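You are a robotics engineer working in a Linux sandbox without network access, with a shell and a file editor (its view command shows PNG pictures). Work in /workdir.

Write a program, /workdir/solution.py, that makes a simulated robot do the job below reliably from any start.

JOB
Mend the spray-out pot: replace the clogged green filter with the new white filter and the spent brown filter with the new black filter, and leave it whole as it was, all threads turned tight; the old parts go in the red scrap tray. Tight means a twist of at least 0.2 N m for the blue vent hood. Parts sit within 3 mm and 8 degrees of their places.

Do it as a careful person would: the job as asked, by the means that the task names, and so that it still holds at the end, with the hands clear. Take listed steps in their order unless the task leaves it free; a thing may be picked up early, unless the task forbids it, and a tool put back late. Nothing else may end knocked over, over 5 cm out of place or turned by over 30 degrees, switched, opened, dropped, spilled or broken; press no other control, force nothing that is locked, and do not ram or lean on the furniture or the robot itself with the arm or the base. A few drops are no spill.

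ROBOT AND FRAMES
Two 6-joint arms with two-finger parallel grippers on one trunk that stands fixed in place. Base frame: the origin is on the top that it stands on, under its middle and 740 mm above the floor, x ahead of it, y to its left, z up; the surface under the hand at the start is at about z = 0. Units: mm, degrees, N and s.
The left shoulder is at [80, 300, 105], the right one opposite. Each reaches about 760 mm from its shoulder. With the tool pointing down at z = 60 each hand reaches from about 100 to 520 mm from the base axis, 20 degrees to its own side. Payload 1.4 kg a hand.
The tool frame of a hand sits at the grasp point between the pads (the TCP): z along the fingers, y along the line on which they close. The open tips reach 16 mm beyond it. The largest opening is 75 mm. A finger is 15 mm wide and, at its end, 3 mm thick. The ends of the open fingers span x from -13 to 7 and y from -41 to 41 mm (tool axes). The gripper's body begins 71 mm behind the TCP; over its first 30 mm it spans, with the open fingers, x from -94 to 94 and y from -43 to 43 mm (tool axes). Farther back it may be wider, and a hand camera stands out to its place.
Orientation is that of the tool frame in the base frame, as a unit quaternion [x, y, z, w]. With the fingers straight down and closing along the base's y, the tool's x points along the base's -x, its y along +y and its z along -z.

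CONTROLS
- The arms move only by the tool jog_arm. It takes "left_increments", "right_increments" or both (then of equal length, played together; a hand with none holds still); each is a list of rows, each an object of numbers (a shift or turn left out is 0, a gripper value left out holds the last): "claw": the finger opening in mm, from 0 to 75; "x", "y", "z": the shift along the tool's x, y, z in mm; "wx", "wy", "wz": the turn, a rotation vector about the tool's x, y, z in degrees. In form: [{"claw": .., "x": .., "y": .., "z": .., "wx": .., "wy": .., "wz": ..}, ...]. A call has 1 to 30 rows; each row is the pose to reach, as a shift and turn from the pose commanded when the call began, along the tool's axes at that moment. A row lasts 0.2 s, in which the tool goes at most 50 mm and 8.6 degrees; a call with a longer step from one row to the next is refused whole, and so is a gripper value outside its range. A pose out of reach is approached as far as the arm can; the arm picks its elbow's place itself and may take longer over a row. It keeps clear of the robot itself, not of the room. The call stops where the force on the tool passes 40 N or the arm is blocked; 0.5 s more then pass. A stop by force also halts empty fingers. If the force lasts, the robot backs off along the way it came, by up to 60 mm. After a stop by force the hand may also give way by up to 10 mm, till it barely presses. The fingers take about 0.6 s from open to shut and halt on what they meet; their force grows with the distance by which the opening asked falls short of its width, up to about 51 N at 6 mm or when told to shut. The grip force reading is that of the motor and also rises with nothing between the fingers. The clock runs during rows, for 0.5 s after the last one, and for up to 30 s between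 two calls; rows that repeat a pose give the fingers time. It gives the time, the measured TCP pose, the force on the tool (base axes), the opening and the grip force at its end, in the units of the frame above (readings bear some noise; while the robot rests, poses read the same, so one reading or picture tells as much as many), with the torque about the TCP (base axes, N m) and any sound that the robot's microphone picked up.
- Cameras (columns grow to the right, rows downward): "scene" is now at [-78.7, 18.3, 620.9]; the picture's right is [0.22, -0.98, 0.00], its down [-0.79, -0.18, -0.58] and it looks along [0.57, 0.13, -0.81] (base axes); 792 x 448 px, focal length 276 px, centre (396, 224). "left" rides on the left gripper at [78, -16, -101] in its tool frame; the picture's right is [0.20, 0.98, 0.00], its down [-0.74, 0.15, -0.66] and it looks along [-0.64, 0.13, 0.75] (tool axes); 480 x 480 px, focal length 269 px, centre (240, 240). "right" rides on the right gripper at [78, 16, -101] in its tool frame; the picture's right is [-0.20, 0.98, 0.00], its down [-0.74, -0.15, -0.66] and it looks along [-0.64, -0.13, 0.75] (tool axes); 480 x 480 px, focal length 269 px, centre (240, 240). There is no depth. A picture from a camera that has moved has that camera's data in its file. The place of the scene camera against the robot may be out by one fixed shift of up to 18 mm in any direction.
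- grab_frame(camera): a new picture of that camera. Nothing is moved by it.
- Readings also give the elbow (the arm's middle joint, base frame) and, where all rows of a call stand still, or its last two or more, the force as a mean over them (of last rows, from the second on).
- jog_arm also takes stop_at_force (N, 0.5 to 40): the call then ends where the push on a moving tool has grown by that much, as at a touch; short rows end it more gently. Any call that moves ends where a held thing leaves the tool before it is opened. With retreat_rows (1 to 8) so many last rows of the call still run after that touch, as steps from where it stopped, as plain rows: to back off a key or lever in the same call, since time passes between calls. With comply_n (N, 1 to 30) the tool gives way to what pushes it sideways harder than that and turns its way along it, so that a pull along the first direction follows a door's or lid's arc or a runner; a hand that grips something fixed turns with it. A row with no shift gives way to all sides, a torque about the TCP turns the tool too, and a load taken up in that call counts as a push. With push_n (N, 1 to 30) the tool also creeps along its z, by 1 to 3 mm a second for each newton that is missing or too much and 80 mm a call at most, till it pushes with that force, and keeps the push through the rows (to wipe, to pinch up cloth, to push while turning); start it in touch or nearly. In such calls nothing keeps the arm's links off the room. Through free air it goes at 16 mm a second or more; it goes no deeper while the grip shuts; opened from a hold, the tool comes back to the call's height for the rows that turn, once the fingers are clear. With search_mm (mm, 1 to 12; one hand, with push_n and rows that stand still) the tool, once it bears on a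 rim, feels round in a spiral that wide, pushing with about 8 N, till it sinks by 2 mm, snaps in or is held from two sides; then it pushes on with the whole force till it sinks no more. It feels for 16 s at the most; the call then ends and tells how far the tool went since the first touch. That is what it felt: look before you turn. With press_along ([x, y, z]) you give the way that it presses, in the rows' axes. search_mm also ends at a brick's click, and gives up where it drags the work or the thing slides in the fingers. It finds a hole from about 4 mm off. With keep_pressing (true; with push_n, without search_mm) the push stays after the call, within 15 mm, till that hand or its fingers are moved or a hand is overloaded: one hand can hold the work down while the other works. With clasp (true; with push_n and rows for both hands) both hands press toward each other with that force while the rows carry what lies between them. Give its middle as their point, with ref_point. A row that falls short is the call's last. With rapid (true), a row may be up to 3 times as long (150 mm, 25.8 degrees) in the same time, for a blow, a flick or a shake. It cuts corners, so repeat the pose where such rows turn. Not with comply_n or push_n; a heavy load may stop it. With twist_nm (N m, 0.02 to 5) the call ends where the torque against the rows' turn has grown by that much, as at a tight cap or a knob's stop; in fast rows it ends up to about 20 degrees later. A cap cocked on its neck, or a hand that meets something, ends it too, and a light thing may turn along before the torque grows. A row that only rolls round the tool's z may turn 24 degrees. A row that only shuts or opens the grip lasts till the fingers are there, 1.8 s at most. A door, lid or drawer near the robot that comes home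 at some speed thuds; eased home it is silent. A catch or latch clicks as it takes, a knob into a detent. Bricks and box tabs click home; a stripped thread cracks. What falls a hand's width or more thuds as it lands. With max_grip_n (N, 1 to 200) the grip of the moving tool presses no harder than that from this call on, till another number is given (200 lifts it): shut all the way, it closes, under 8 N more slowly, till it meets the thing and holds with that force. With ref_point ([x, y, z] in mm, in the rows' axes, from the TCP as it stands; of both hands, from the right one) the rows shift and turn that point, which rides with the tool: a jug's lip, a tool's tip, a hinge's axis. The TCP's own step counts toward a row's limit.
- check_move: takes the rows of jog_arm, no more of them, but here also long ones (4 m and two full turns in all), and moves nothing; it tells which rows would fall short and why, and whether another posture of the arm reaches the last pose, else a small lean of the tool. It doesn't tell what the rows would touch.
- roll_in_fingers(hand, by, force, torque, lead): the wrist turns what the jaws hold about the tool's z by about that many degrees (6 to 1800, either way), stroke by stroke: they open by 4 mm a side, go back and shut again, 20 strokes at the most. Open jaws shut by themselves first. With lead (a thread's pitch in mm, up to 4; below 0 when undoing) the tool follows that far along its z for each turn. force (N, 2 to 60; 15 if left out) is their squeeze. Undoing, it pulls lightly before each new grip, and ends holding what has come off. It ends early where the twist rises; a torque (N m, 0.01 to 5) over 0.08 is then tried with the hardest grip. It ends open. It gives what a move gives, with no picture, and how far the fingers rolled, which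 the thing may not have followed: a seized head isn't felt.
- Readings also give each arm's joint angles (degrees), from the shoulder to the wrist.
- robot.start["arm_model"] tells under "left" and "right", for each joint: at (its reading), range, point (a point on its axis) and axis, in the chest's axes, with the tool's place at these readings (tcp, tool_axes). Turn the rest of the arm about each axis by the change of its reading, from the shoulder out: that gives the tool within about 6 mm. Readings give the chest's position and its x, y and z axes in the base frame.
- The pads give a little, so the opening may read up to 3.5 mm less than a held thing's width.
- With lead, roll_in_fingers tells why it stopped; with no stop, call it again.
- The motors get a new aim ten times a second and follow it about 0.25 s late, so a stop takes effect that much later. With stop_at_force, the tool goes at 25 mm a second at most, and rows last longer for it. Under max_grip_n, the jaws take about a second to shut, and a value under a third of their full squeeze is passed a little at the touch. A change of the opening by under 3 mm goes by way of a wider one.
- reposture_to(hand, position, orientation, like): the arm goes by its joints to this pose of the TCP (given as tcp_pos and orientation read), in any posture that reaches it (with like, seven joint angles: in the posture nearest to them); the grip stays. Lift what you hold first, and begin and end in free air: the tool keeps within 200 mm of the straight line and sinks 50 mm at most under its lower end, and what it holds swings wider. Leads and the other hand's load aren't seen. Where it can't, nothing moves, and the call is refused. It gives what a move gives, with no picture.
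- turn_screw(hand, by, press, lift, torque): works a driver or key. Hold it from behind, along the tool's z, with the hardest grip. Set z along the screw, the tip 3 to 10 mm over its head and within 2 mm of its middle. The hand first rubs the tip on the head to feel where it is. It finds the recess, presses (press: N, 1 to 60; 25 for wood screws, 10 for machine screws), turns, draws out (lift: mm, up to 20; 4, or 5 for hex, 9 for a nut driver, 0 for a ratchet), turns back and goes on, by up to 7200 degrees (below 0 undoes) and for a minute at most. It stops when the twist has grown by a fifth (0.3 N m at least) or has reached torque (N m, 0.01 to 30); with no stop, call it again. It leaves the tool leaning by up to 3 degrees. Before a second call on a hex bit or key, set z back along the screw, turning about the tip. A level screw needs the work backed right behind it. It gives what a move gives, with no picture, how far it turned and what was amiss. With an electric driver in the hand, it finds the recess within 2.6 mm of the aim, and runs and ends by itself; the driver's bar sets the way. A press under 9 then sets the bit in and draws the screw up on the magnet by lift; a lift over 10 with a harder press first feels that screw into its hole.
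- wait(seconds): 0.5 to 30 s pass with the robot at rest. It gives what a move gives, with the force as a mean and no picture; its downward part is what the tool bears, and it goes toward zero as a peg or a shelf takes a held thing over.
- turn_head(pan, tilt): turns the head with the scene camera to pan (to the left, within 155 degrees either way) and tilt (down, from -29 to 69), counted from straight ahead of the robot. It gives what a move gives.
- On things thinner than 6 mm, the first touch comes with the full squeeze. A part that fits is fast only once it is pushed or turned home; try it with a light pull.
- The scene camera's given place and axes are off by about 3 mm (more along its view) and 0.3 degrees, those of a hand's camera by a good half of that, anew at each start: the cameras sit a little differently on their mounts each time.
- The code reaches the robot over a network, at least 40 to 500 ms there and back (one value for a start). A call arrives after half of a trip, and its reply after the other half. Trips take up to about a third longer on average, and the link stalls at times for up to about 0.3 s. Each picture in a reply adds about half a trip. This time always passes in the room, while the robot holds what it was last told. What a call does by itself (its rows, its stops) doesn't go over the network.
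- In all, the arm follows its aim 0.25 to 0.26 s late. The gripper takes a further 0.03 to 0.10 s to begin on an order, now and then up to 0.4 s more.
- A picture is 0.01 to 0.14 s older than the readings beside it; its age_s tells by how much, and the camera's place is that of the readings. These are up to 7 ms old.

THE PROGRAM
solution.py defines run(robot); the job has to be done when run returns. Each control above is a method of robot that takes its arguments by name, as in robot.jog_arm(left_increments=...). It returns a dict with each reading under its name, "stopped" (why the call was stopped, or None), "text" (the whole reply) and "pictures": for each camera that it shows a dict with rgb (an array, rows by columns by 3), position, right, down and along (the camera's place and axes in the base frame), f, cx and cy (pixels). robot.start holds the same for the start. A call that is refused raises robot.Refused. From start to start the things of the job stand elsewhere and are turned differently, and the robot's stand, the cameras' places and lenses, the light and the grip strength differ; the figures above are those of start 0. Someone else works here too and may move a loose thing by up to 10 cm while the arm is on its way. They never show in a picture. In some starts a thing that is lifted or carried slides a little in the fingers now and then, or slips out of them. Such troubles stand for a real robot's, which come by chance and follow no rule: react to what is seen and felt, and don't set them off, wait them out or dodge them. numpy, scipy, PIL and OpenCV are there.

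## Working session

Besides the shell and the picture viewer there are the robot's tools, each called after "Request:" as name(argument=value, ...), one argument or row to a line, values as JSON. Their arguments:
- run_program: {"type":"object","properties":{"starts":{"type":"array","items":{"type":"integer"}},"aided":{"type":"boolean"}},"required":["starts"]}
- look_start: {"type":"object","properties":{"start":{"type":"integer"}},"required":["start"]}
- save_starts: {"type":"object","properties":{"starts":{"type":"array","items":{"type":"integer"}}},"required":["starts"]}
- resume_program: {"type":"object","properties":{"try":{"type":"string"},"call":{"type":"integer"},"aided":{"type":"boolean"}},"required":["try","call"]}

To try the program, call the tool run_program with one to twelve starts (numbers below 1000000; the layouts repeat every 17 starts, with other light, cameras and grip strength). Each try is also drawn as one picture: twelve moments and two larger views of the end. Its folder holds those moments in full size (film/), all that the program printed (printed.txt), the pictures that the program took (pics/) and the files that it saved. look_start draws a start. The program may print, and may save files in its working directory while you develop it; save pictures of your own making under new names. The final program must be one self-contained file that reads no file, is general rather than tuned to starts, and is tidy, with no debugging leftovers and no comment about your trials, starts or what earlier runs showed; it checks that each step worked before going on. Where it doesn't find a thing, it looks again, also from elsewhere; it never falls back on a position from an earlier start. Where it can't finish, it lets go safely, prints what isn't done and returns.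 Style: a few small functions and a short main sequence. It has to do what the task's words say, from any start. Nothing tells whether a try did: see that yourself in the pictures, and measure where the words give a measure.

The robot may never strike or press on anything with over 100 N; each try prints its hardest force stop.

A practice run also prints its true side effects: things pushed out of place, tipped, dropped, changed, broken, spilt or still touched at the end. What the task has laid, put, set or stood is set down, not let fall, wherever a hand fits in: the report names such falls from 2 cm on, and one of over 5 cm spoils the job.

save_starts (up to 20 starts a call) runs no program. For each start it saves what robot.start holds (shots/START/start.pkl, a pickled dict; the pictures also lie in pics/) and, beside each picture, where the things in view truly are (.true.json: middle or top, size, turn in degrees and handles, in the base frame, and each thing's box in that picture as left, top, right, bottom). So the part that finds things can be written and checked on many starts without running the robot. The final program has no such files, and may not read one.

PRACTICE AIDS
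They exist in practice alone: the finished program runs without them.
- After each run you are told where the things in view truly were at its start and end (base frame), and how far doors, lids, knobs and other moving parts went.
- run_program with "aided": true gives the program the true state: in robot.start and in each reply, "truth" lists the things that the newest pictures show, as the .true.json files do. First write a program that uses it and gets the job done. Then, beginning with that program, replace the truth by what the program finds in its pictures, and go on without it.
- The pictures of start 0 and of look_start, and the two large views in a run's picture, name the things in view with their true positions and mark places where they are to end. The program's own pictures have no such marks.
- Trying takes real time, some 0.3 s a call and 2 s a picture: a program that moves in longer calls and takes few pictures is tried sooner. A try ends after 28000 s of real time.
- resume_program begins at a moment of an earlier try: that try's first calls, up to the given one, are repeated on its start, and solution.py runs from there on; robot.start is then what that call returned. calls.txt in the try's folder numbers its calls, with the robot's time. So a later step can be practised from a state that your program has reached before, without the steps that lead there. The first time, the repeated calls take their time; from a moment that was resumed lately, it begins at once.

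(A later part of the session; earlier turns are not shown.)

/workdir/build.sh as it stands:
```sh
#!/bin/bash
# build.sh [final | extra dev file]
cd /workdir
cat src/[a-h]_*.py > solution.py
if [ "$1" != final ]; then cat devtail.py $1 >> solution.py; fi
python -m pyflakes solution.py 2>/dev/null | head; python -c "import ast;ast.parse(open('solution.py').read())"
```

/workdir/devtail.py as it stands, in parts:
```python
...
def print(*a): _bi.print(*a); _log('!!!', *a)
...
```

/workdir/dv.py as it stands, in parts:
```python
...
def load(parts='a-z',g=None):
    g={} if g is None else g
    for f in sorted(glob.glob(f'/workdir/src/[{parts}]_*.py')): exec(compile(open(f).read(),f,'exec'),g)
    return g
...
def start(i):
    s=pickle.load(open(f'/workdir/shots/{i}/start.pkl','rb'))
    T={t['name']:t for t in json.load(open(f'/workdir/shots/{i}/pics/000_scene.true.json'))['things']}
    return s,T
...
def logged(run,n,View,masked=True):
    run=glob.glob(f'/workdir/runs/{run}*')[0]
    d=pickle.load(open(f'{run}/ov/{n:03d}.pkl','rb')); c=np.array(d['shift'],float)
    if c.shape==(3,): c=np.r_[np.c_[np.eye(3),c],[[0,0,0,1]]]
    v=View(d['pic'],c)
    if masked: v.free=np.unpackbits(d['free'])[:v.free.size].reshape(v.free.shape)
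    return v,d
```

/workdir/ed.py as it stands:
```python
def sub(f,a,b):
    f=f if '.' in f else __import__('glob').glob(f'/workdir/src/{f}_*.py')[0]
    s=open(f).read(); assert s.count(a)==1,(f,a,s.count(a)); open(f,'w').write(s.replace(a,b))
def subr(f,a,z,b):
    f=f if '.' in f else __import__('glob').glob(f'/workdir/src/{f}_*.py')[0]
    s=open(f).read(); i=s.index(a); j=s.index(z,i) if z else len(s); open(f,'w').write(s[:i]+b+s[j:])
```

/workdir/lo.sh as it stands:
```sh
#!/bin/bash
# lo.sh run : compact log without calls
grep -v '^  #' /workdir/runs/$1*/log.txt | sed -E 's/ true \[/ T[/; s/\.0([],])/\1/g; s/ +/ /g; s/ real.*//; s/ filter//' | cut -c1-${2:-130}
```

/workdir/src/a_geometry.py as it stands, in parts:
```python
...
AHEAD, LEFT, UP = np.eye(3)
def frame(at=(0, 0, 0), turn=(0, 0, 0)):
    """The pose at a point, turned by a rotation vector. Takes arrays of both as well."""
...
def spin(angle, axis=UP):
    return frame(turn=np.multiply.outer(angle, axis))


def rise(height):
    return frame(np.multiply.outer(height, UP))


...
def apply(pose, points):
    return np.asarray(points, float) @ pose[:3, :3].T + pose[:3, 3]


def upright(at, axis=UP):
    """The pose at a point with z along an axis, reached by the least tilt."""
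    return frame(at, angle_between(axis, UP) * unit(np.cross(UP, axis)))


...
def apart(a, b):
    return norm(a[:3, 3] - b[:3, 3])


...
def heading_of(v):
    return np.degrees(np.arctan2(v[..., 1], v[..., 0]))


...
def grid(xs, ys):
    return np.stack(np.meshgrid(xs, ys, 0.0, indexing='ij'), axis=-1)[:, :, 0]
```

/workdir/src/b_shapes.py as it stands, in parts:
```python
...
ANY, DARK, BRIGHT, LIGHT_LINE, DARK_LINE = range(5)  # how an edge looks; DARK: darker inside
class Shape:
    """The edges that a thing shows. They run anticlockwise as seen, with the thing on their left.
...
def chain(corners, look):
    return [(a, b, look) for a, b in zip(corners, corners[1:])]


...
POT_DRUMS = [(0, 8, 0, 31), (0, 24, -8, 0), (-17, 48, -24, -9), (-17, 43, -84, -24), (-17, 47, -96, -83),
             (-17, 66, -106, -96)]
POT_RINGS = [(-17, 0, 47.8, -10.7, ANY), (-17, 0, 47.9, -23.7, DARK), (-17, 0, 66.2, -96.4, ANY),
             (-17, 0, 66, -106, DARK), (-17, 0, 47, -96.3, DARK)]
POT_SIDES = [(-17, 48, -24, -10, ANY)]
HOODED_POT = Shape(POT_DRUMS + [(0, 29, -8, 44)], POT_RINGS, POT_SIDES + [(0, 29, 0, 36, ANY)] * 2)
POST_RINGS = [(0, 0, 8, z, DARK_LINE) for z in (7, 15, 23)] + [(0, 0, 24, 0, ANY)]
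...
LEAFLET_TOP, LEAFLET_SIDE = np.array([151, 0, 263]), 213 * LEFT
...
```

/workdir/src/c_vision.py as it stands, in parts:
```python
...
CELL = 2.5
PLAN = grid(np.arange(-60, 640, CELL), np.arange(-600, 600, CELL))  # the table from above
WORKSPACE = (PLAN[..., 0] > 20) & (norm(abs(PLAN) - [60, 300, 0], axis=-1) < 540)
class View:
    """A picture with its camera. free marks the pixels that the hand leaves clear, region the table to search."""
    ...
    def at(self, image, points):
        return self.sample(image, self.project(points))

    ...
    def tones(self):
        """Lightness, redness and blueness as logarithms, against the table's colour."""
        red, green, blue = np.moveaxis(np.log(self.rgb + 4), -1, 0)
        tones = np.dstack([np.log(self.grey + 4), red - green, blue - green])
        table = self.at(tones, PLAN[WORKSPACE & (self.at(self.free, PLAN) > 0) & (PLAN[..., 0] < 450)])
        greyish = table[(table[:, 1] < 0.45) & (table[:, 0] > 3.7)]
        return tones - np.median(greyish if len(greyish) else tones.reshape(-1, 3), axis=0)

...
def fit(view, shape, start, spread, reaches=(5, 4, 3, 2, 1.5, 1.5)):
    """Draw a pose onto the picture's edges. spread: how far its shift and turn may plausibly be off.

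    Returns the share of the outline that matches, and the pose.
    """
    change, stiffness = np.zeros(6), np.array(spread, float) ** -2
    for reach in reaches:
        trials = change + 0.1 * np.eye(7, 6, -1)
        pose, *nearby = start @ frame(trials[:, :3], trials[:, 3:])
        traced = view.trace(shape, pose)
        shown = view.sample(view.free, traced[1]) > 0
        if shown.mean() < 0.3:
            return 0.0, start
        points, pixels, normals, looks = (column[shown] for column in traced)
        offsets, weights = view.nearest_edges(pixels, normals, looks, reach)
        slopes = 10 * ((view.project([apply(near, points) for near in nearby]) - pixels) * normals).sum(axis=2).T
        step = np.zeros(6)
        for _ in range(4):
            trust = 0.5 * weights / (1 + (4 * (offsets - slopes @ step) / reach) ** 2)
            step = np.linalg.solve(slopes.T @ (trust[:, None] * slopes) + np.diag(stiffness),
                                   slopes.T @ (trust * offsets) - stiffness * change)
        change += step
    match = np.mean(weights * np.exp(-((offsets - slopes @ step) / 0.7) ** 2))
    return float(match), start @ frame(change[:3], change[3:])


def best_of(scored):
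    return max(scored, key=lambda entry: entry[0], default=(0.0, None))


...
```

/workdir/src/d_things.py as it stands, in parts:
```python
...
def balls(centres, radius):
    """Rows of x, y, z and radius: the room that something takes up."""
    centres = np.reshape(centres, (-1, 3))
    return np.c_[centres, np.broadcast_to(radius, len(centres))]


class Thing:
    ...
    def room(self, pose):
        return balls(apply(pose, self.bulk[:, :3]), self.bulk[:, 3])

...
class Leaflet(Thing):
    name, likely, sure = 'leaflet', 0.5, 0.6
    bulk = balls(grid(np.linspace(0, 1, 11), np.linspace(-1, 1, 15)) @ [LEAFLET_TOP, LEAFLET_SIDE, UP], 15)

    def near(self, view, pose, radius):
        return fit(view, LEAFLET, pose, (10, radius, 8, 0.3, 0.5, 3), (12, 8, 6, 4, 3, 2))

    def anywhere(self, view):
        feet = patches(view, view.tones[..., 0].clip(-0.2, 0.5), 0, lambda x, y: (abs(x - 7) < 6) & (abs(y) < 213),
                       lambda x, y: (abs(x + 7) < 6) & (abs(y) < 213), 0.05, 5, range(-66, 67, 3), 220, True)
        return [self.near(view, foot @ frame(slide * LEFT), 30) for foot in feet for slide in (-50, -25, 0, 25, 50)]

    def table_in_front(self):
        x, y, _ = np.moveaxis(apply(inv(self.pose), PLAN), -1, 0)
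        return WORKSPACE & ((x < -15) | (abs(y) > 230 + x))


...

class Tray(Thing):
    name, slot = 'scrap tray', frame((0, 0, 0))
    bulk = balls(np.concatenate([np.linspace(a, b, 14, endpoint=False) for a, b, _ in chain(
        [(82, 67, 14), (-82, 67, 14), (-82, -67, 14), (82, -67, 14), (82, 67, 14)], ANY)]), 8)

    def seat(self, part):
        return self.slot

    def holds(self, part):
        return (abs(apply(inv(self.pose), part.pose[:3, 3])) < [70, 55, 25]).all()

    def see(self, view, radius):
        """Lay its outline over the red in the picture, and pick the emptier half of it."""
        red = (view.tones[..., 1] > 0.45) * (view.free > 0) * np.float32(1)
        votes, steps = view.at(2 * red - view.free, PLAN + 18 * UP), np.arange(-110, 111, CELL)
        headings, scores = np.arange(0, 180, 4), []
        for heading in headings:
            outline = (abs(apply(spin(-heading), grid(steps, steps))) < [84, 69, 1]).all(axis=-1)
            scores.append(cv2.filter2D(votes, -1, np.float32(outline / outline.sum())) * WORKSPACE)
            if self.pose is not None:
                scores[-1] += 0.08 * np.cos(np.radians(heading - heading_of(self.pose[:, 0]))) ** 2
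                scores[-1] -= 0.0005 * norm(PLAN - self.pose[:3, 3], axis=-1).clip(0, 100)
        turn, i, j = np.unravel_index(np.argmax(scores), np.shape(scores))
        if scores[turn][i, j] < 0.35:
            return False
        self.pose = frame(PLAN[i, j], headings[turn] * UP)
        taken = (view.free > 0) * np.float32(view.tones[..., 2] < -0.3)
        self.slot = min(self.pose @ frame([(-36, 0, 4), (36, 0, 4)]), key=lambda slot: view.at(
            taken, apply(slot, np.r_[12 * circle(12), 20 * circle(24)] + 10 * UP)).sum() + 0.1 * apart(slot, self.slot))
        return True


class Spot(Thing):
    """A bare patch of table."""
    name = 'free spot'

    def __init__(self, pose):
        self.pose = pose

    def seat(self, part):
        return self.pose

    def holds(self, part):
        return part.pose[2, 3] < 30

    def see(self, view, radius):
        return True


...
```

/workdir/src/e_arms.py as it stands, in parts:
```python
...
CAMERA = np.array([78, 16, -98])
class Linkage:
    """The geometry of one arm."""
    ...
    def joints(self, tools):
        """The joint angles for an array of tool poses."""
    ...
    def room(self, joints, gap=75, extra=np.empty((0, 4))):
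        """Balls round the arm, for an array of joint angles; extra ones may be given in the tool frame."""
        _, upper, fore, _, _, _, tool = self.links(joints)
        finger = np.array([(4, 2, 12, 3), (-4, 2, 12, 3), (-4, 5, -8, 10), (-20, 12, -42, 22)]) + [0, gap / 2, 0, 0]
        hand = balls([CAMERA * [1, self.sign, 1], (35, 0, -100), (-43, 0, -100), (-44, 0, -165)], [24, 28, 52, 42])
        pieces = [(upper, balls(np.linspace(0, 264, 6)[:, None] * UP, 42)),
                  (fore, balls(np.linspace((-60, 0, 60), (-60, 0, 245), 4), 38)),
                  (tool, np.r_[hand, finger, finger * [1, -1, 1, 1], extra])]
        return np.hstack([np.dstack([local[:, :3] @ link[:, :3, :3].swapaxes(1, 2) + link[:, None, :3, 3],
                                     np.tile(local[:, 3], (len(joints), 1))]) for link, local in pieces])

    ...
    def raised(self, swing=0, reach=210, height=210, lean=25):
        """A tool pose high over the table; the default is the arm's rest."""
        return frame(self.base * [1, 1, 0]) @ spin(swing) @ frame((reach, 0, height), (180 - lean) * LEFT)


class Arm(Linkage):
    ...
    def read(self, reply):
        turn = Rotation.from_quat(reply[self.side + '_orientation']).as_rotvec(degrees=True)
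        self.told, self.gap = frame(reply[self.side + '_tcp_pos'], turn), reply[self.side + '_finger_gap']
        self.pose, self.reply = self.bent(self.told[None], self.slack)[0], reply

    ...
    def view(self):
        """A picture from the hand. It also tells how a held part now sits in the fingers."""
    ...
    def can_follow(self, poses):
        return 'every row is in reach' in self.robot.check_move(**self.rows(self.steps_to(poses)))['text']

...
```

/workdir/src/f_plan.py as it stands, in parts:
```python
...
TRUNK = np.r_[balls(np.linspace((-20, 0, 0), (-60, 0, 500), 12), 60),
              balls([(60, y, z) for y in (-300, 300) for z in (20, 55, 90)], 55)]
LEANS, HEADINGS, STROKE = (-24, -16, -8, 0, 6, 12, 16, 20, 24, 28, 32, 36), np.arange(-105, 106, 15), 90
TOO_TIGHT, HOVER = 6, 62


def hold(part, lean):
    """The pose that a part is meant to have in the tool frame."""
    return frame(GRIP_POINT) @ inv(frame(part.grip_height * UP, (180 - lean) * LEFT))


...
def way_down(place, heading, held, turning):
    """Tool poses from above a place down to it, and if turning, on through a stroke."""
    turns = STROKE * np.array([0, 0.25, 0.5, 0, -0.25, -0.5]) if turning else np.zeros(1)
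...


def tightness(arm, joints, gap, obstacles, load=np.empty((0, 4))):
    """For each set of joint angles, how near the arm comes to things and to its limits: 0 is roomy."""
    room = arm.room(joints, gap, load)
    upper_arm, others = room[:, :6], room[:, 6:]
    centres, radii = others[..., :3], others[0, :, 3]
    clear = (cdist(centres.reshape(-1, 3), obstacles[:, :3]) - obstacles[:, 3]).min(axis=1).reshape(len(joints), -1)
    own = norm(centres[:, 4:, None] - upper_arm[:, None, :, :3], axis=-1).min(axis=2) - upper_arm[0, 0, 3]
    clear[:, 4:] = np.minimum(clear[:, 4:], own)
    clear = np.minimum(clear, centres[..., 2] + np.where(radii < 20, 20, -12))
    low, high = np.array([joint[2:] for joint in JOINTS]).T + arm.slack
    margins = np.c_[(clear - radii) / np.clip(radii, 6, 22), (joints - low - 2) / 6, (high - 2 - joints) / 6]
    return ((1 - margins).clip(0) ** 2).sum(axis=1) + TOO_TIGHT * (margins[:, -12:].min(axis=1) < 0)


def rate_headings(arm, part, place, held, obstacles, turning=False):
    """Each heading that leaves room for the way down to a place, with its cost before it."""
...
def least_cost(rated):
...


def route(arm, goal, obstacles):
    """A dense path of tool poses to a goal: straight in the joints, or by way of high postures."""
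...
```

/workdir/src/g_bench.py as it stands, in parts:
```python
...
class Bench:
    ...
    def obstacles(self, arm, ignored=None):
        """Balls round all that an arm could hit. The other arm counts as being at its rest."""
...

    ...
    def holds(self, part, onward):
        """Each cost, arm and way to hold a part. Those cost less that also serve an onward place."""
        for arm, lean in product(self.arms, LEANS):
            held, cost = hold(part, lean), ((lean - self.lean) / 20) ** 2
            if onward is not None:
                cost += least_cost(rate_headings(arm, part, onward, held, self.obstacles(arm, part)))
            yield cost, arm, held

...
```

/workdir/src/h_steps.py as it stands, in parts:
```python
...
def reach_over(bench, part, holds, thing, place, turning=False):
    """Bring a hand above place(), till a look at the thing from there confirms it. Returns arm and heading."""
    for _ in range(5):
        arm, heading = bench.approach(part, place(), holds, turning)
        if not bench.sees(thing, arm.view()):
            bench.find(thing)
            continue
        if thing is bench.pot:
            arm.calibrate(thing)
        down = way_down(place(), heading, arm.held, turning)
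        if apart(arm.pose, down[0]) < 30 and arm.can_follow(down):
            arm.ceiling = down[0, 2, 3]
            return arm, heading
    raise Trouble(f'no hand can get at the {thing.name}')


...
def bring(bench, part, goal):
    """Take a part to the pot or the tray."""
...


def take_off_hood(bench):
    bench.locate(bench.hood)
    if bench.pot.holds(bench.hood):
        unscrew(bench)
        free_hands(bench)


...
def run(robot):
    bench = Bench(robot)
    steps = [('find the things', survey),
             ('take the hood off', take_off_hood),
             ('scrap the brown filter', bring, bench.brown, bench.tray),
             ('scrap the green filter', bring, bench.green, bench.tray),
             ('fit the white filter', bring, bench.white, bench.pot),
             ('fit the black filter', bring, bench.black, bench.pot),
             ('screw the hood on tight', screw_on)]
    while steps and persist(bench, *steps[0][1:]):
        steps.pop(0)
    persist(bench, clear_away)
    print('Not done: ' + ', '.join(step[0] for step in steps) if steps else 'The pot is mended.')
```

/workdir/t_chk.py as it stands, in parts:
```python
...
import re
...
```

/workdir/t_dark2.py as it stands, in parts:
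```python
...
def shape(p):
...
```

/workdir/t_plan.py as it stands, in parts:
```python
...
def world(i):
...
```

View /workdir/pics/z.png

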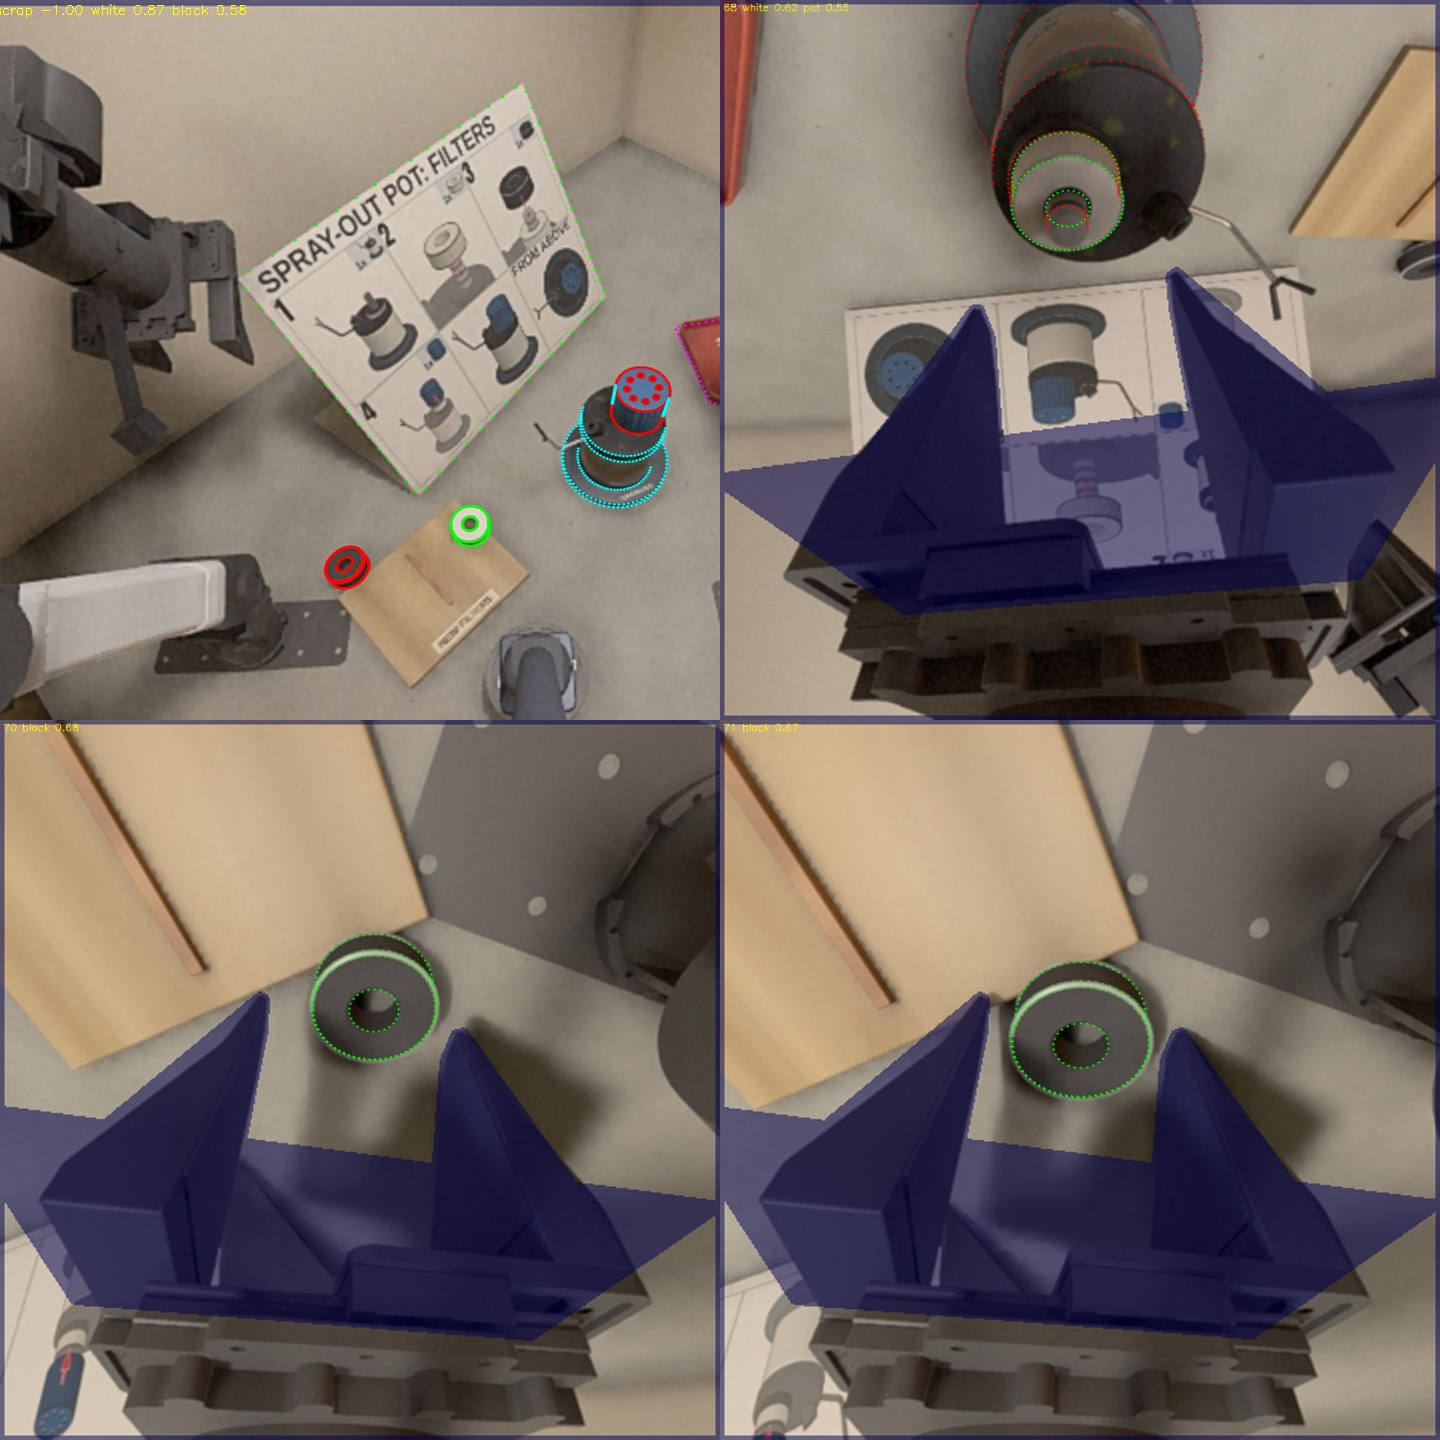

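```bash
cd /workdir; python - <<'E'
from t_plan import *
b,s=world(13); a=b.arms[0]; b.hood.pose=None
for r in (90,107):
  P=frame(a.base*[1,1,0])@spin(-25)@frame((r,0,0))
  print('r',r,HEADINGS)
  for lean in (-40,-32)+LEANS[:7]:
    d={round(h+25):c for c,h in rate_headings(a,b.black,P,hold(b.black,lean),b.obstacles(a,b.black))}
    print(f'{lean:4d}',' '.join(f'{d[h]:4.1f}' if h in d else '   .' for h in HEADINGS), a.joints(way_down(P,-25,hold(b.black,lean),False)[[0,2]]).round()[:,1:4].tolist())
t=time.time(); route(a,way_down(P,-25,hold(b.black,0),False)[0],b.obstacles(a)); print(time.time()-t)
E
python t_chk.py | head -13; python - <<'E'
import pickle
s=pickle.load(open('/workdir/shots/0/start.pkl','rb')); print([j['range'] for j in s['arm_model']['left']['joints']] if 'joints' in s['arm_model']['left'] else s['arm_model']['left'])
E
```

```text
r 90 [-105  -90  -75  -60  -45  -30  -15    0   15   30   45   60   75   90  105]
 -40    .    .    .  4.8  4.6  4.4  4.0  3.5  3.2  3.0  2.9  3.0  5.2    .    . [[11.0, 124.0, 85.0], [20.0, 129.0, 70.0]]
 -32    .    .  5.1  3.2  3.6  3.7  3.4  2.8  2.1  1.5  1.2  1.2  3.8    .    . [[3.0, 126.0, 83.0], [12.0, 133.0, 67.0]]
 -24    .    .  5.2  2.7  3.5  4.2  4.2  3.4  2.2  1.2  0.7  1.0  4.7    .    . [[-5.0, 129.0, 80.0], [2.0, 138.0, 64.0]]
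 -16    .    .  6.0  2.8  3.8  5.6    .  5.1  3.4  1.9  1.0  1.8  6.0    .    . [[-13.0, 131.0, 78.0], [-7.0, 142.0, 61.0]]
  -8    .    .    .  4.0  5.1    .    .    .    .  3.9  2.1  2.8    .    .    . [[-22.0, 134.0, 76.0], [-17.0, 146.0, 60.0]]
   0    .    .    .  5.7    .    .    .    .    .    .  3.6  4.3    .    .    . [[-31.0, 137.0, 74.0], [-28.0, 150.0, 58.0]]
   6    .    .    .    .    .    .    .    .    .    .  5.1  5.9    .    .    . [[-38.0, 139.0, 73.0], [-37.0, 153.0, 58.0]]
  12    .    .    .    .    .    .    .    .    .    .    .    .    .    .    . [[-45.0, 141.0, 72.0], [-46.0, 155.0, 59.0]]
  16    .    .    .    .    .    .    .    .    .    .    .    .    .    .    . [[-50.0, 142.0, 72.0], [-52.0, 157.0, 59.0]]
r 107 [-105  -90  -75  -60  -45  -30  -15    0   15   30   45   60   75   90  105]
 -40  5.6  3.6  3.9  3.4  3.3  3.2  2.9    .  2.7  2.8  2.8  2.9  3.1  3.3  5.5 [[15.0, 119.0, 86.0], [23.0, 125.0, 72.0]]
 -32  4.7  2.1  1.5  1.8  2.0  2.0  1.8  1.5  1.1  1.0  1.0  1.1  1.3  2.1  4.7 [[7.0, 122.0, 83.0], [15.0, 129.0, 68.0]]
 -24  4.9  2.5  0.8  1.1  1.7  2.2  2.2  1.7  0.9  0.4  0.4  0.5  0.8  2.5  4.9 [[-1.0, 125.0, 80.0], [6.0, 134.0, 64.0]]
 -16  5.4  2.9  1.1  0.8  1.8  2.9  3.4  2.6  1.3  0.4  0.2  0.3  1.1  2.9  5.4 [[-9.0, 128.0, 77.0], [-3.0, 138.0, 61.0]]
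  -8  5.8  3.4  1.5  0.9  2.6  5.2    .  5.9  3.5  1.4  0.5  0.4  1.5  3.4  5.8 [[-18.0, 131.0, 74.0], [-13.0, 143.0, 58.0]]
   0  6.0  3.9  2.1  1.2  3.6    .    .    .    .  3.0  1.1  0.7  2.1  3.9  6.0 [[-27.0, 135.0, 72.0], [-23.0, 147.0, 56.0]]
   6  5.8  4.2  2.5  1.6  4.4    .    .    .    .  4.6  1.6  1.2  2.5  4.2  5.8 [[-34.0, 137.0, 70.0], [-31.0, 150.0, 55.0]]
  12  5.3  4.6  3.0  2.2  5.1    .    .    .    .    .  2.4  1.9  3.0  4.6  5.3 [[-41.0, 140.0, 69.0], [-40.0, 154.0, 54.0]]
  16  4.9  4.7  3.4  2.7  5.6    .    .    .    .    .  3.1  2.5  3.4  4.7  4.9 [[-46.0, 141.0, 68.0], [-46.0, 156.0, 54.0]]
0.20444822311401367

 l 85 0:   B*54   B*43   B*35   B*26   B*33   B*38   B_10   B*26   B*34   B*39   B*51 
 l 85 12:   B*44   B*40   B*36   B*36   B*52   B*70    B*6   B*36   B*36   B*38   B*43 
 l 85 24:  J6^17  J6*61   B*36   B*44   B*68   B^35   B*16   B*41   B*34  J6*47  J6^16 
 l 85 36:  J4^37  J4^17  J6*73   B*52   B^32   B^54   B*33   B*47  J6*67  J6^16  J4^29 
 l 105 0:   B*35   B*21   B*15    B*7   B*15   B*20     ok    B*8   B*16   B*20   B*32 
 l 105 12:   B*25   B*20   B*17   B*17   B*34   B*52   B_16   B*15   B*17   B*18   B*22 
 l 105 24:  J6^15  J6*48   B*17   B*26   B*49   B^19   B_50   B*25   B*16  J6*24  J6^15 
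 l 105 36:  J4^26  J6^14  J6*56   B*33    B^8   B^44   B*15   B*31  J6*46  J6^14  J4^28 
 l 125 0:   B*16   B_55   B_45     ok   B_52   B_54     ok     ok   B_45   B_49   B*13 
 l 125 12:    B*6   B_53   B_46   B_48   B*17   B*33     ok   B_42   B_47   B_41   B_56 
 l 125 24:  J6^13  J6*23   B_43    B*8   B*29   B*66     ok    B*5   B_41  J6*11  J6^14 
 l 125 36:  J4^25  J6^11  J6*37   B*13   B*55   B^31   B_49   B*11  J6*24  J6^12  J4^27 
{'at': [0.26, 24.66, 0.0, 75.36, 79.57, 89.71, 0.43], 'range': [[-148.0, 173.0], [-88.0, 118.0], [0.0, 0.0], [2.0, 175.0], [-88.0, 88.0], [2.0, 178.0], [-118.0, 118.0]], 'point': [[60.0, 300.0, -40.9], [80.0, 299.9, 0.0], [80.0, 299.9, 0.0], [190.2, 299.4, 240.0], [441.9, 298.2, 256.4], [481.9, 298.1, 182.7], [442.6, 298.1, 147.1]], 'axis': [[0.0, 0.0, -1.0], [0.0046, 1.0, 0.0], [0.0, 0.0, 0.0], [0.0046, 1.0, 0.0], [0.0046, 1.0, 0.0], [1.0, -0.0046, 0.007], [-0.007, 0.0051, 1.0]], 'slides': [False, False, False, False, False, False, False], 'tcp': [399.5, 297.3, 15.8], 'tool_axes': [[-1.0, -0.0029, -0.007], [-0.0029, 1.0, -0.0051], [0.007, -0.0051, -1.0]]}
```

```bash
cd /workdir; python - <<'E'
from ed import *
subr('d',"class Tray(Thing):","class Spot",'''class Tray(Thing):
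    name, half = 'scrap tray', frame((36, 0, 4))  # the half that is filled next
    bulk = balls(np.concatenate([np.linspace(a, b, 14, endpoint=False) for a, b, _ in chain(
        [(82, 67, 14), (-82, 67, 14), (-82, -67, 14), (82, -67, 14), (82, 67, 14)], ANY)]), 8)

    def seat(self, part):
        return self.pose @ self.half

    def holds(self, part):
        return (abs(apply(inv(self.pose), part.pose[:3, 3])) < [70, 55, 25]).all()

    def keep_clear_of(self, part):
        self.half = frame((-np.copysign(36, (inv(self.pose) @ part.pose)[0, 3]), 0, 4))

    def see(self, view, radius):
        """Lay its outline over the red in the picture."""
        red = (view.tones[..., 1] > 0.45) * (view.free > 0) * np.float32(1)
        votes, steps = view.at(2 * red - view.free, PLAN + 18 * UP), np.arange(-110, 111, CELL)
        turns, scores = np.arange(-88, 89, 4), []
        before = frame() if self.pose is None else self.pose
        for turn in turns:
            outline = (abs(apply(spin(-turn - heading_of(before[:, 0])), grid(steps, steps))) < [84, 69, 1]).all(axis=-1)
            scores.append(cv2.filter2D(votes, -1, np.float32(outline / outline.sum())) * WORKSPACE)
            if self.pose is not None:
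                scores[-1] += 0.08 * np.cos(np.radians(turn)) ** 2 - norm(PLAN - before[:3, 3], axis=-1).clip(0, 100) / 2000
        best, i, j = np.unravel_index(np.argmax(scores), np.shape(scores))
        if scores[best][i, j] >= 0.35:
            self.pose = frame(PLAN[i, j], (turns[best] + heading_of(before[:, 0])) * UP)
        return scores[best][i, j] >= 0.35


''')
sub('d',"@ [LEAFLET_TOP, LEAFLET_SIDE, UP], 15)","@ [LEAFLET_TOP, LEAFLET_SIDE, UP], 22)")
sub('e',"""        hand = balls([CAMERA * [1, self.sign, 1], (35, 0, -100), (-43, 0, -100), (-44, 0, -165)], [24, 28, 52, 42])
""","""        hand = balls([CAMERA * [1, self.sign, 1], (35, 0, -100), (-43, 0, -100), (-44, 0, -165), (-70, 20, -92),
                      (-70, -20, -92)], [24, 28, 52, 42, 28, 28])
""")
sub('f',"for z in (20, 55, 90)], 55)]","for z in (20, 55, 90)], 62)]")
sub('f',"TOO_TIGHT, HOVER = 6, 62","TOO_TIGHT, HOVER = 6, 62\nELBOW_ROOM = 362  # there may be a wall beside the table")
sub('f',"""    return ((1 - margins).clip(0) ** 2).sum(axis=1) + TOO_TIGHT * (margins[:, -12:].min(axis=1) < 0)
""","""    outward = -arm.sign * room[..., 1]
    elbow = (outward[:, 5] - outward[:, 10:].max(axis=1).clip(ELBOW_ROOM)) / 4
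    return ((1 - margins).clip(0) ** 2).sum(axis=1) + TOO_TIGHT * (margins[:, -12:].min(axis=1) < 0) + elbow.clip(0, 4)
""")
sub('g','''            held, cost = hold(part, lean), ((lean - self.lean) / 20) ** 2
            if onward is not None:
                cost += least_cost(rate_headings(arm, part, onward, held, self.obstacles(arm, part)))
''','''            held, cost = hold(part, lean), min(((lean - self.lean) / 20) ** 2, 1.5)
            if onward is not None:
                cost += min(least_cost(rate_headings(arm, part, onward, held, self.obstacles(arm, part))), 3)
''')
sub('g',"[:40]:","[:100]:")
sub('h',"    for _ in range(5):\n        arm, heading = bench.approach","    for attempt in range(5):\n        arm, heading = bench.approach")
sub('h',"""        if apart(arm.pose, down[0]) < 30 and arm.can_follow(down):
""","""        cramped = tightness(arm, arm.joints(down), part.opening, bench.obstacles(arm, part)).max() > 1.5
        if apart(arm.pose, down[0]) < 30 and (attempt or not cramped) and arm.can_follow(down):
""")
sub('h','''def take_off_hood(bench):''','''def scrap(bench, part):
    bring(bench, part, bench.tray)
    bench.tray.keep_clear_of(part)


def take_off_hood(bench):''')
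sub('h',"bring, bench.brown, bench.tray)","scrap, bench.brown)")
sub('h',"bring, bench.green, bench.tray)","scrap, bench.green)")
E
./build.sh; python t_plan.py | cut -c1-150; ./lo.sh 016_start11 150 | grep -v "^ held" | grep -v "hood m=" | sed -n 8,22p
```

```text
 0 | hood 0.2+0.0 r 20 0 spot [140. -80.] | green 0.2+0.1 r 20 0 | white 0.1+0.4 l 20 0 | black 0.1+0.4 l 20 0 3s
 1 | hood 0.4+0.0 r 20 0 spot [140. -80.] | green 0.5+0.1 r 20 15 | white 0.2+0.5 l 20 0 | black 0.2+0.5 l 20 0 3s
 2 | hood 1.4+0.0 r 24 0 spot [280. -20.] | green 0.6+0.2 r 24 0 | white 0.2+3.0 l 20 0 | black 0.0+3.0 l 20 15 1s
 3 | hood 0.1+0.0 r 20 0 spot [120. 100.] | green 0.1+0.3 r 20 0 | white 0.1+0.3 l 20 0 | black 0.2+0.3 l 20 0 2s
 4 | hood 0.3+0.0 r 20 0 spot [ 100. -100.] | green 0.3+0.2 r 20 0 | white 0.3+0.3 r 20 -30 | black 0.1+0.7 l 24 15 2s
 5 | hood 0.3+0.0 r 20 0 spot [ 220. -120.] | green 0.3+0.1 r 20 0 | white 0.2+0.3 r 20 0 | black 0.2+1.3 l 32 0 2s
 6 | hood 0.0+0.0 r 20 0 spot [ 80. 120.] | green 0.0+0.1 r 20 0 | white 0.6+0.0 r 20 -30 | black 0.6+0.0 r 20 30 1s
 7 | hood 0.2+0.0 r 20 0 spot [120. -80.] | green 0.2+0.1 r 20 0 | white 0.0+0.3 l 20 0 | black 0.2+0.3 l 20 0 1s
 8 | hood 0.2+0.0 r 20 0 spot [120. -80.] | green 0.2+0.2 r 20 0 | white 0.4+0.4 l 20 0 | black 0.2+0.4 l 20 -45 2s
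 9 | hood 0.2+0.0 r 20 0 spot [ 100. -120.] | green 0.2+0.1 r 20 0 | white 0.2+0.2 l 20 0 | black 0.1+0.2 l 20 45 1s
10 | hood 0.3+0.0 r 20 0 spot [140. -80.] | green 0.3+0.1 r 20 0 | white 0.3+0.5 l 20 -60 | black 0.4+0.9 l 32 -30 2s
11 | hood 0.1+0.0 r 20 0 spot [ 80. 120.] | green 0.1+0.1 r 20 0 | white 0.2+0.3 l 20 0 | black 0.8+0.3 l 24 -60 2s
12 | hood 0.1+0.0 r 20 0 spot [340.  20.] | green 0.1+0.2 r 20 15 | white 0.1+0.6 l 20 0 | black 0.5+0.1 r 20 0 2s
13 | hood 0.1+0.0 r 20 0 spot [ 100. -120.] | green 0.2+0.2 r 20 15 | white 0.4+0.4 l 20 30 | black 0.3+4.5 l -16 45 1s
14 | hood 0.4+0.0 l 20 0 spot [140.  80.] | green 0.5+0.2 r 20 15 | white 0.3+0.4 l 20 0 | black 0.1+0.4 l 20 0 2s
15 | hood 0.1+0.0 r 20 0 spot [100. 100.] | green 0.1+0.0 r 20 0 | white 0.1+0.6 l 28 -15 | black 0.2+0.4 l 20 0 1s
16 | hood 0.1+0.0 r 20 0 spot [100. -80.] | green 0.1+0.3 r 20 0 | white 0.4+0.1 r 20 0 | black 1.9+0.7 r 36 15 2s
 v3 #4 pot m=0.64 [162.5 -36.4 114.4] t[-0.1 -0.1] h-140 T[190, -16, 71] yaw -143.0 tilt 0
 v3 #4 scrap tray m=-1.00 [ 230. -257.5 0. ] t[0. 0.] h100 T[226, -259, 11] yaw -78.0 tilt 0
 v3 #4 white m=0.78 [363.8 180.2 -1.4] t[ 0.9 -0.9] h-0 T[354, 174, 8] yaw -3.0 tilt 0 tones [53. -1. 4.] rim 33
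 v3 #4 black m=0.54 [170. 234.4 7.7] t[-2.4 2.1] h-0 T[164, 228, 17] yaw 156.0 tilt 0 tones [-76. -0. 8.] rim -17
== take_off_hood [] #4
== unscrew [] #4
 approach right lean 20 heading 69 rel 0 to [162.5 -36.7 105.1]
 v4 #7 pot m=0.73 [164.8 -45.9 105.3] t[-1.7 1.3] h68 T[190, -16, 71] yaw -143.0 tilt 0
 slack right [-0. -0.1 0. -1.6 0.5 -0.2] pot [170.3 -38.2 106.7] t[-0.4 0.3] h68
 v5 #10 pot m=0.57 [171. -35.9 106.7] t[ 0.9 -0.1] h-140 T[190, -16, 71] yaw -143.0 tilt 0
 v6 #12 pot m=0.56 [169.5 -34.7 107.6] t[ 1. -0.3] h-140 T[190, -16, 71] yaw -143.0 tilt 0
 v20 #78 pot m=0.61 [170.7 -40.6 108.5] t[ 1.1 -0.2] h-137 T[189, -19, 71] yaw -139.0 tilt 0
 v21 #80 pot m=0.67 [170.6 -39.3 107.1] t[ 0.7 -0.2] h-142 T[189, -19, 71] yaw -139.0 tilt 0
== free_hands [] #80
== put_down ['free spot'] #82
```

```bash
cd /workdir; python - <<'E'
from dv import *
import re
load('a-f',globals())
for i in range(17):
    s,_=start(i)
    if abs(s['left_tcp_pos'][0]-400)>15 or abs(s['right_tcp_pos'][0]-400)>15: print(i,s['left_tcp_pos'],s['left_joint angles'],s['right_tcp_pos'])
a=Linkage('left'); L=frame((377.5,-1.3,0),51*UP)
for T in (a.raised(),frame(start(16)[0]['left_tcp_pos'],Rotation.from_quat(start(16)[0]['left_orientation']).as_rotvec(degrees=True))):
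    B=a.bulk(T,0); print('beyond leaflet foot',(apply(inv(L),B[:,:3])[:,0]+B[:,3]).max())
v=View(start(16)[0]['pictures']['scene'])
for px in ((125+622/2,138/2),(125+50/2,520/2)):
    d=v.pose[:3,:3]@np.r_[(np.array(px)-v.centre)/v.focal,1]; p=v.pose[:3,3]-d*v.pose[2,3]/d[2]; print('wall foot',p,apply(inv(L),p))
NEW=Shape(POT_DRUMS+[(0,29,-8,44)],POT_RINGS,POT_SIDES)
for run in ('016_start11','016_start13','016_start16','016_start2','014_start13','014_start14'):
    o=[]
    lines=open(f'runs/{run}/log.txt').read().split('\n')
    for l,l2 in zip(lines,lines[1:]):
        m=re.match(r'    v(\d+) #\d+ hood m=([\d.]+) \[',l)
        if not m or ' pot m' not in l2: continue
        v,d=logged(run,int(m[1]),View)
        if run[:3]=='014': 
            v.pose=frame(d['shift'])@View(d['pic']).pose
        nums=[float(x) for x in re.findall(r'-?\d+\.?\d*',l.split('m=')[1])]
        P=upright(nums[1:4],apply(frame(turn=nums[4:6]+[0]),UP))@rise(5); yaw=d['truth']['spray-out pot']['yaw']; r=''
        for sh in (HOODED_POT,NEW):
            mm,p=best_of(fit(v,sh,s,(.3,.3,3,1,1,10)) for s in P@spin(np.arange(0,360,20)))
            r+=f" {mm:.2f} {(heading_of(p[:,0])-yaw+180)%360-180:4.0f} {(inv(p)@P)[2,3]-5:4.1f}"
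        o.append(f"v{m[1]} z{d['truth']['blue vent hood']['centre'][2]-129:.0f}:"+r)
    print(run); print('\n'.join('   '+' | '.join(o[k:k+3]) for k in range(0,len(o),3)))
E
```

```text
13 [307.3, 297.5, 131.3] [0.3, 4.1, 0.0, 98.9, 76.9, 89.8, 0.5] [398.5, -297.2, 130.8]
16 [307.8, 298.1, 295.1] [0.3, -9.5, 0.0, 73.5, 87.1, 89.9, 0.6] [399.3, -297.7, 115.1]
beyond leaflet foot 227.21698719155873
beyond leaflet foot 247.7401290244886
wall foot [ 975.8 -218.7    0. ] [ 207.6 -601.8    0. ]
wall foot [205.1 578.8   0. ] [342.4 499.    0. ]
016_start11
   v2 z-8: 0.63    6 -9.9 0.67    4 -8.9 | v3 z-8: 0.64    5 -9.8 0.69    2 -8.9 | v4 z-8: 0.73 -149 -5.1 0.22    2 -0.8
   v5 z-8: 0.57    3 -7.7 0.68    2 -7.8 | v6 z-8: 0.56    3 -8.0 0.68    3 -8.0 | v20 z-2: 0.61    2 -2.9 0.60    2 -2.8
   v56 z-2: 0.53   -2 -2.4 0.60   -2 -2.3 | v57 z-2: 0.46   -6 -4.0 0.44   -5 -4.3 | v58 z-2: 0.59   -2 -2.2 0.67   -2 -2.2
   v59 z-2: 0.62   -3 -2.1 0.69   -2 -2.1 | v73 z-8: 0.66   -4 -7.7 0.69   -4 -7.6
016_start13
   v2 z-8: 0.66   -5 -6.0 0.69   -5 -5.9 | v3 z-8: 0.66   -4 -6.8 0.71   -2 -7.4 | v4 z-8: 0.43   -2 -6.4 0.55   -2 -6.3
   v5 z-8: 0.45   -1 -7.2 0.56   -1 -7.0 | v6 z-8: 0.49   -2 -7.3 0.56   -2 -7.2 | v20 z-2: 0.39   -2 -4.1 0.35   -2 -4.0
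016_start16
   v2 z-8: 0.72   -0 -6.6 0.71   -0 -6.6 | v3 z-8: 0.72    1 -7.2 0.73    1 -7.2 | v4 z-8: 0.63   -2 -6.8 0.64   -1 -7.1
   v5 z-8: 0.56   -2 -7.6 0.64   -2 -7.4 | v6 z-8: 0.57   -2 -7.6 0.62   -2 -7.5 | v20 z-2: 0.62   -1 -2.1 0.66   -1 -2.0
   v88 z-2: 0.51   -5 -3.3 0.57   -0 -2.4 | v89 z-2: 0.57   -1 -2.3 0.63   -1 -2.4 | v90 z-2: 0.56   -1 -2.7 0.64   -1 -2.4
   v91 z-2: 0.56   -1 -2.6 0.62   -1 -2.3 | v105 z-8: 0.55   -2 -7.8 0.64   -2 -7.6
016_start2
   v2 z-8: 0.61   -0 -8.5 0.64   -0 -8.5 | v3 z-8: 0.59   -3 -9.9 0.63   -3 -9.8 | v4 z-8: 0.63   -3 -7.4 0.71   -3 -7.2
   v5 z-8: 0.57   -2 -7.7 0.72   -2 -7.7 | v6 z-8: 0.57   -2 -7.8 0.72   -2 -7.7 | v20 z-2: 0.70   -3 -2.2 0.72   -3 -2.2
014_start13
   v2 z-8: 0.66   -5 -6.0 0.69   -5 -5.9 | v3 z-8: 0.67   -2 -7.9 0.72   -2 -7.9 | v5 z-8: 0.35   42 -5.2 0.21  117 -5.7
   v6 z-8: 0.67   -1 -8.7 0.67   -1 -8.6 | v7 z-8: 0.24   75 -5.1 0.17  160 -4.8 | v8 z-8: 0.67   -2 -8.1 0.67   -2 -8.1
   v9 z-8: 0.30  111 -3.8 0.21  135 -5.1 | v10 z-8: 0.67   -1 -8.7 0.67   -1 -8.6 | v11 z-8: 0.29   94 -4.7 0.22  136 -5.5
   v12 z-8: 0.68   -2 -7.9 0.68   -2 -7.9 | v14 z-8: 0.42   36 -5.0 0.23  115 -5.3 | v15 z-8: 0.61    2 -7.6 0.22  158 -4.8
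   v16 z-8: 0.45    1 -4.6 0.24    0 -4.4 | v17 z-8: 0.68    2 -8.3 0.65    1 -8.1 | v36 z0: 0.43  -10 -6.2 0.31  -10 -6.1
014_start14
   v2 z-8: 0.61   -5 -3.5 0.63   -5 -3.5 | v3 z-8: 0.65   -4 -5.1 0.67   -4 -5.0 | v5 z-8: 0.53   -7 -8.3 0.50   -8 -7.8
   v6 z-8: 0.47   -4 -6.8 0.59   -3 -7.0 | v7 z-8: 0.45   -3 -7.4 0.59   -3 -7.2 | v23 z-2: 0.54   -0 -1.9 0.57   -0 -1.9
   v60 z-2: 0.58   -3 -4.0 0.14  -36 -5.0 | v61 z-2: 0.48    1 -2.9 0.12 -160 -6.9 | v62 z-2: 0.54    2 -2.7 0.11  -10 -5.2
   v63 z-2: 0.56    2 -2.5 0.69    2 -2.3 | v77 z-8: 0.47   -0 -6.4 0.11  -53 -4.9
```

```bash
cd /workdir; python - <<'E'
from ed import *
sub('b',"POT_RINGS, POT_SIDES + [(0, 29, 0, 36, ANY)] * 2)","POT_RINGS, POT_SIDES)")
sub('c',"if shown.mean() < 0.3:","if shown.mean() < 0.15:")
sub('c',"match = np.mean(weights * np.exp(-((offsets - slopes @ step) / 0.7) ** 2))","match = weights @ np.exp(-((offsets - slopes @ step) / 0.7) ** 2) / max(shown.sum(), 0.3 * len(shown))")
sub('d',"""    bulk = balls(grid(np.linspace(0, 1, 11), np.linspace(-1, 1, 15)) @ [LEAFLET_TOP, LEAFLET_SIDE, UP], 22)
""","""    bulk = np.r_[balls(grid(np.linspace(0, 1, 11), np.linspace(-1, 1, 15)) @ [LEAFLET_TOP, LEAFLET_SIDE, UP], 22),
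                 balls((10270, 0, 0), 10000)]  # and the wall behind it
""")
sub('f',"ELBOW_ROOM = 362  # there may be a wall beside the table","ELBOW_ROOM = 362  # how far an elbow may stick out toward the wall on the right")
sub('f',"""    outward = -arm.sign * room[..., 1]
    elbow = (outward[:, 5] - outward[:, 10:].max(axis=1).clip(ELBOW_ROOM)) / 4
""","""    elbow = (centres[:, 4:, 1].min(axis=1).clip(max=-ELBOW_ROOM) - upper_arm[:, -1, 1]) / 4
""")
E
./build.sh; python - <<'E'
from dv import *
import re
load('a-f',globals())
for run in ('016_start11','016_start13','014_start13','014_start14'):
    o=[]
    lines=open(f'runs/{run}/log.txt').read().split('\n')
    for l,l2 in zip(lines,lines[1:]):
        m=re.match(r'    v(\d+) #\d+ hood m=([\d.]+) \[',l)
        if not m or ' pot m' not in l2: continue
        v,d=logged(run,int(m[1]),View)
        nums=[float(x) for x in re.findall(r'-?\d+\.?\d*',l.split('m=')[1])]
        P=upright(nums[1:4],apply(frame(turn=nums[4:6]+[0]),UP))@rise(5); yaw=d['truth']['spray-out pot']['yaw']; r=''
        mm,p=best_of(fit(v,HOODED_POT,s,(.3,.3,3,1,1,10)) for s in P@spin(np.arange(0,360,20)))
        r+=f" {mm:.2f} {(heading_of(p[:,0])-yaw+180)%360-180:4.0f} {(inv(p)@P)[2,3]-5:4.1f}"
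        o.append(f"v{m[1]} z{d['truth']['blue vent hood']['centre'][2]-129:.0f}:"+r)
    print(run); print('\n'.join('   '+' | '.join(o[k:k+5]) for k in range(0,len(o),5)))
E
python t_plan.py | cut -c1-150 | sed -n '3p;14p;17p'
```

```text
016_start11
   v2 z-8: 0.67    4 -8.9 | v3 z-8: 0.69    2 -8.9 | v4 z-8: 0.22    2 -0.8 | v5 z-8: 0.68    2 -7.8 | v6 z-8: 0.68    3 -8.0
   v20 z-2: 0.60    2 -2.8 | v56 z-2: 0.60   -2 -2.3 | v57 z-2: 0.44   -5 -4.3 | v58 z-2: 0.67   -2 -2.2 | v59 z-2: 0.69   -2 -2.1
   v73 z-8: 0.69   -4 -7.6
016_start13
   v2 z-8: 0.69   -5 -5.9 | v3 z-8: 0.71   -2 -7.4 | v4 z-8: 0.55   -2 -6.3 | v5 z-8: 0.56   -1 -7.0 | v6 z-8: 0.56   -2 -7.2
   v20 z-2: 0.35   -2 -4.0
014_start13
   v2 z-8: 0.69   -5 -5.9 | v3 z-8: 0.72   -2 -7.9 | v5 z-8: 0.21  117 -5.7 | v6 z-8: 0.67   -1 -8.6 | v7 z-8: 0.20  118 -4.1
   v8 z-8: 0.67   -2 -8.1 | v9 z-8: 0.21  112 -4.7 | v10 z-8: 0.67   -1 -8.6 | v11 z-8: 0.22  136 -5.5 | v12 z-8: 0.68   -2 -7.9
   v14 z-8: 0.23  115 -5.3 | v15 z-8: 0.52    2 -7.3 | v16 z-8: 0.24    0 -4.4 | v17 z-8: 0.65    1 -8.1 | v36 z0: 0.31  -10 -6.1
014_start14
   v2 z-8: 0.63   -5 -3.5 | v3 z-8: 0.67   -4 -5.0 | v5 z-8: 0.50   -8 -7.8 | v6 z-8: 0.59   -3 -7.0 | v7 z-8: 0.59   -3 -7.2
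   v23 z-2: 0.57   -0 -1.9 | v60 z-2: 0.36   -3 -4.1 | v61 z-2: 0.53    2 -2.6 | v62 z-2: 0.67    2 -2.4 | v63 z-2: 0.69    2 -2.3
   v77 z-8: 0.32   -0 -6.3
 2 | hood 0.0+0.0 l 20 0 spot [300.  40.] | green 0.0+0.5 l 20 15 | white 0.2+0.0 l 20 0 | black 0.0+0.1 l 20 15 2s
13 | hood 0.1+0.0 r 20 0 spot [ 100. -120.] | green 0.2+0.2 r 20 15 | white 0.4+0.4 l 20 30 | black 0.3+4.5 l -16 45 1s
16 | hood 0.1+0.0 r 20 0 spot [100. -80.] | green 0.1+0.3 r 20 0 | white 0.4+0.1 r 20 0 | black 1.9+0.7 r 36 15 1s
```

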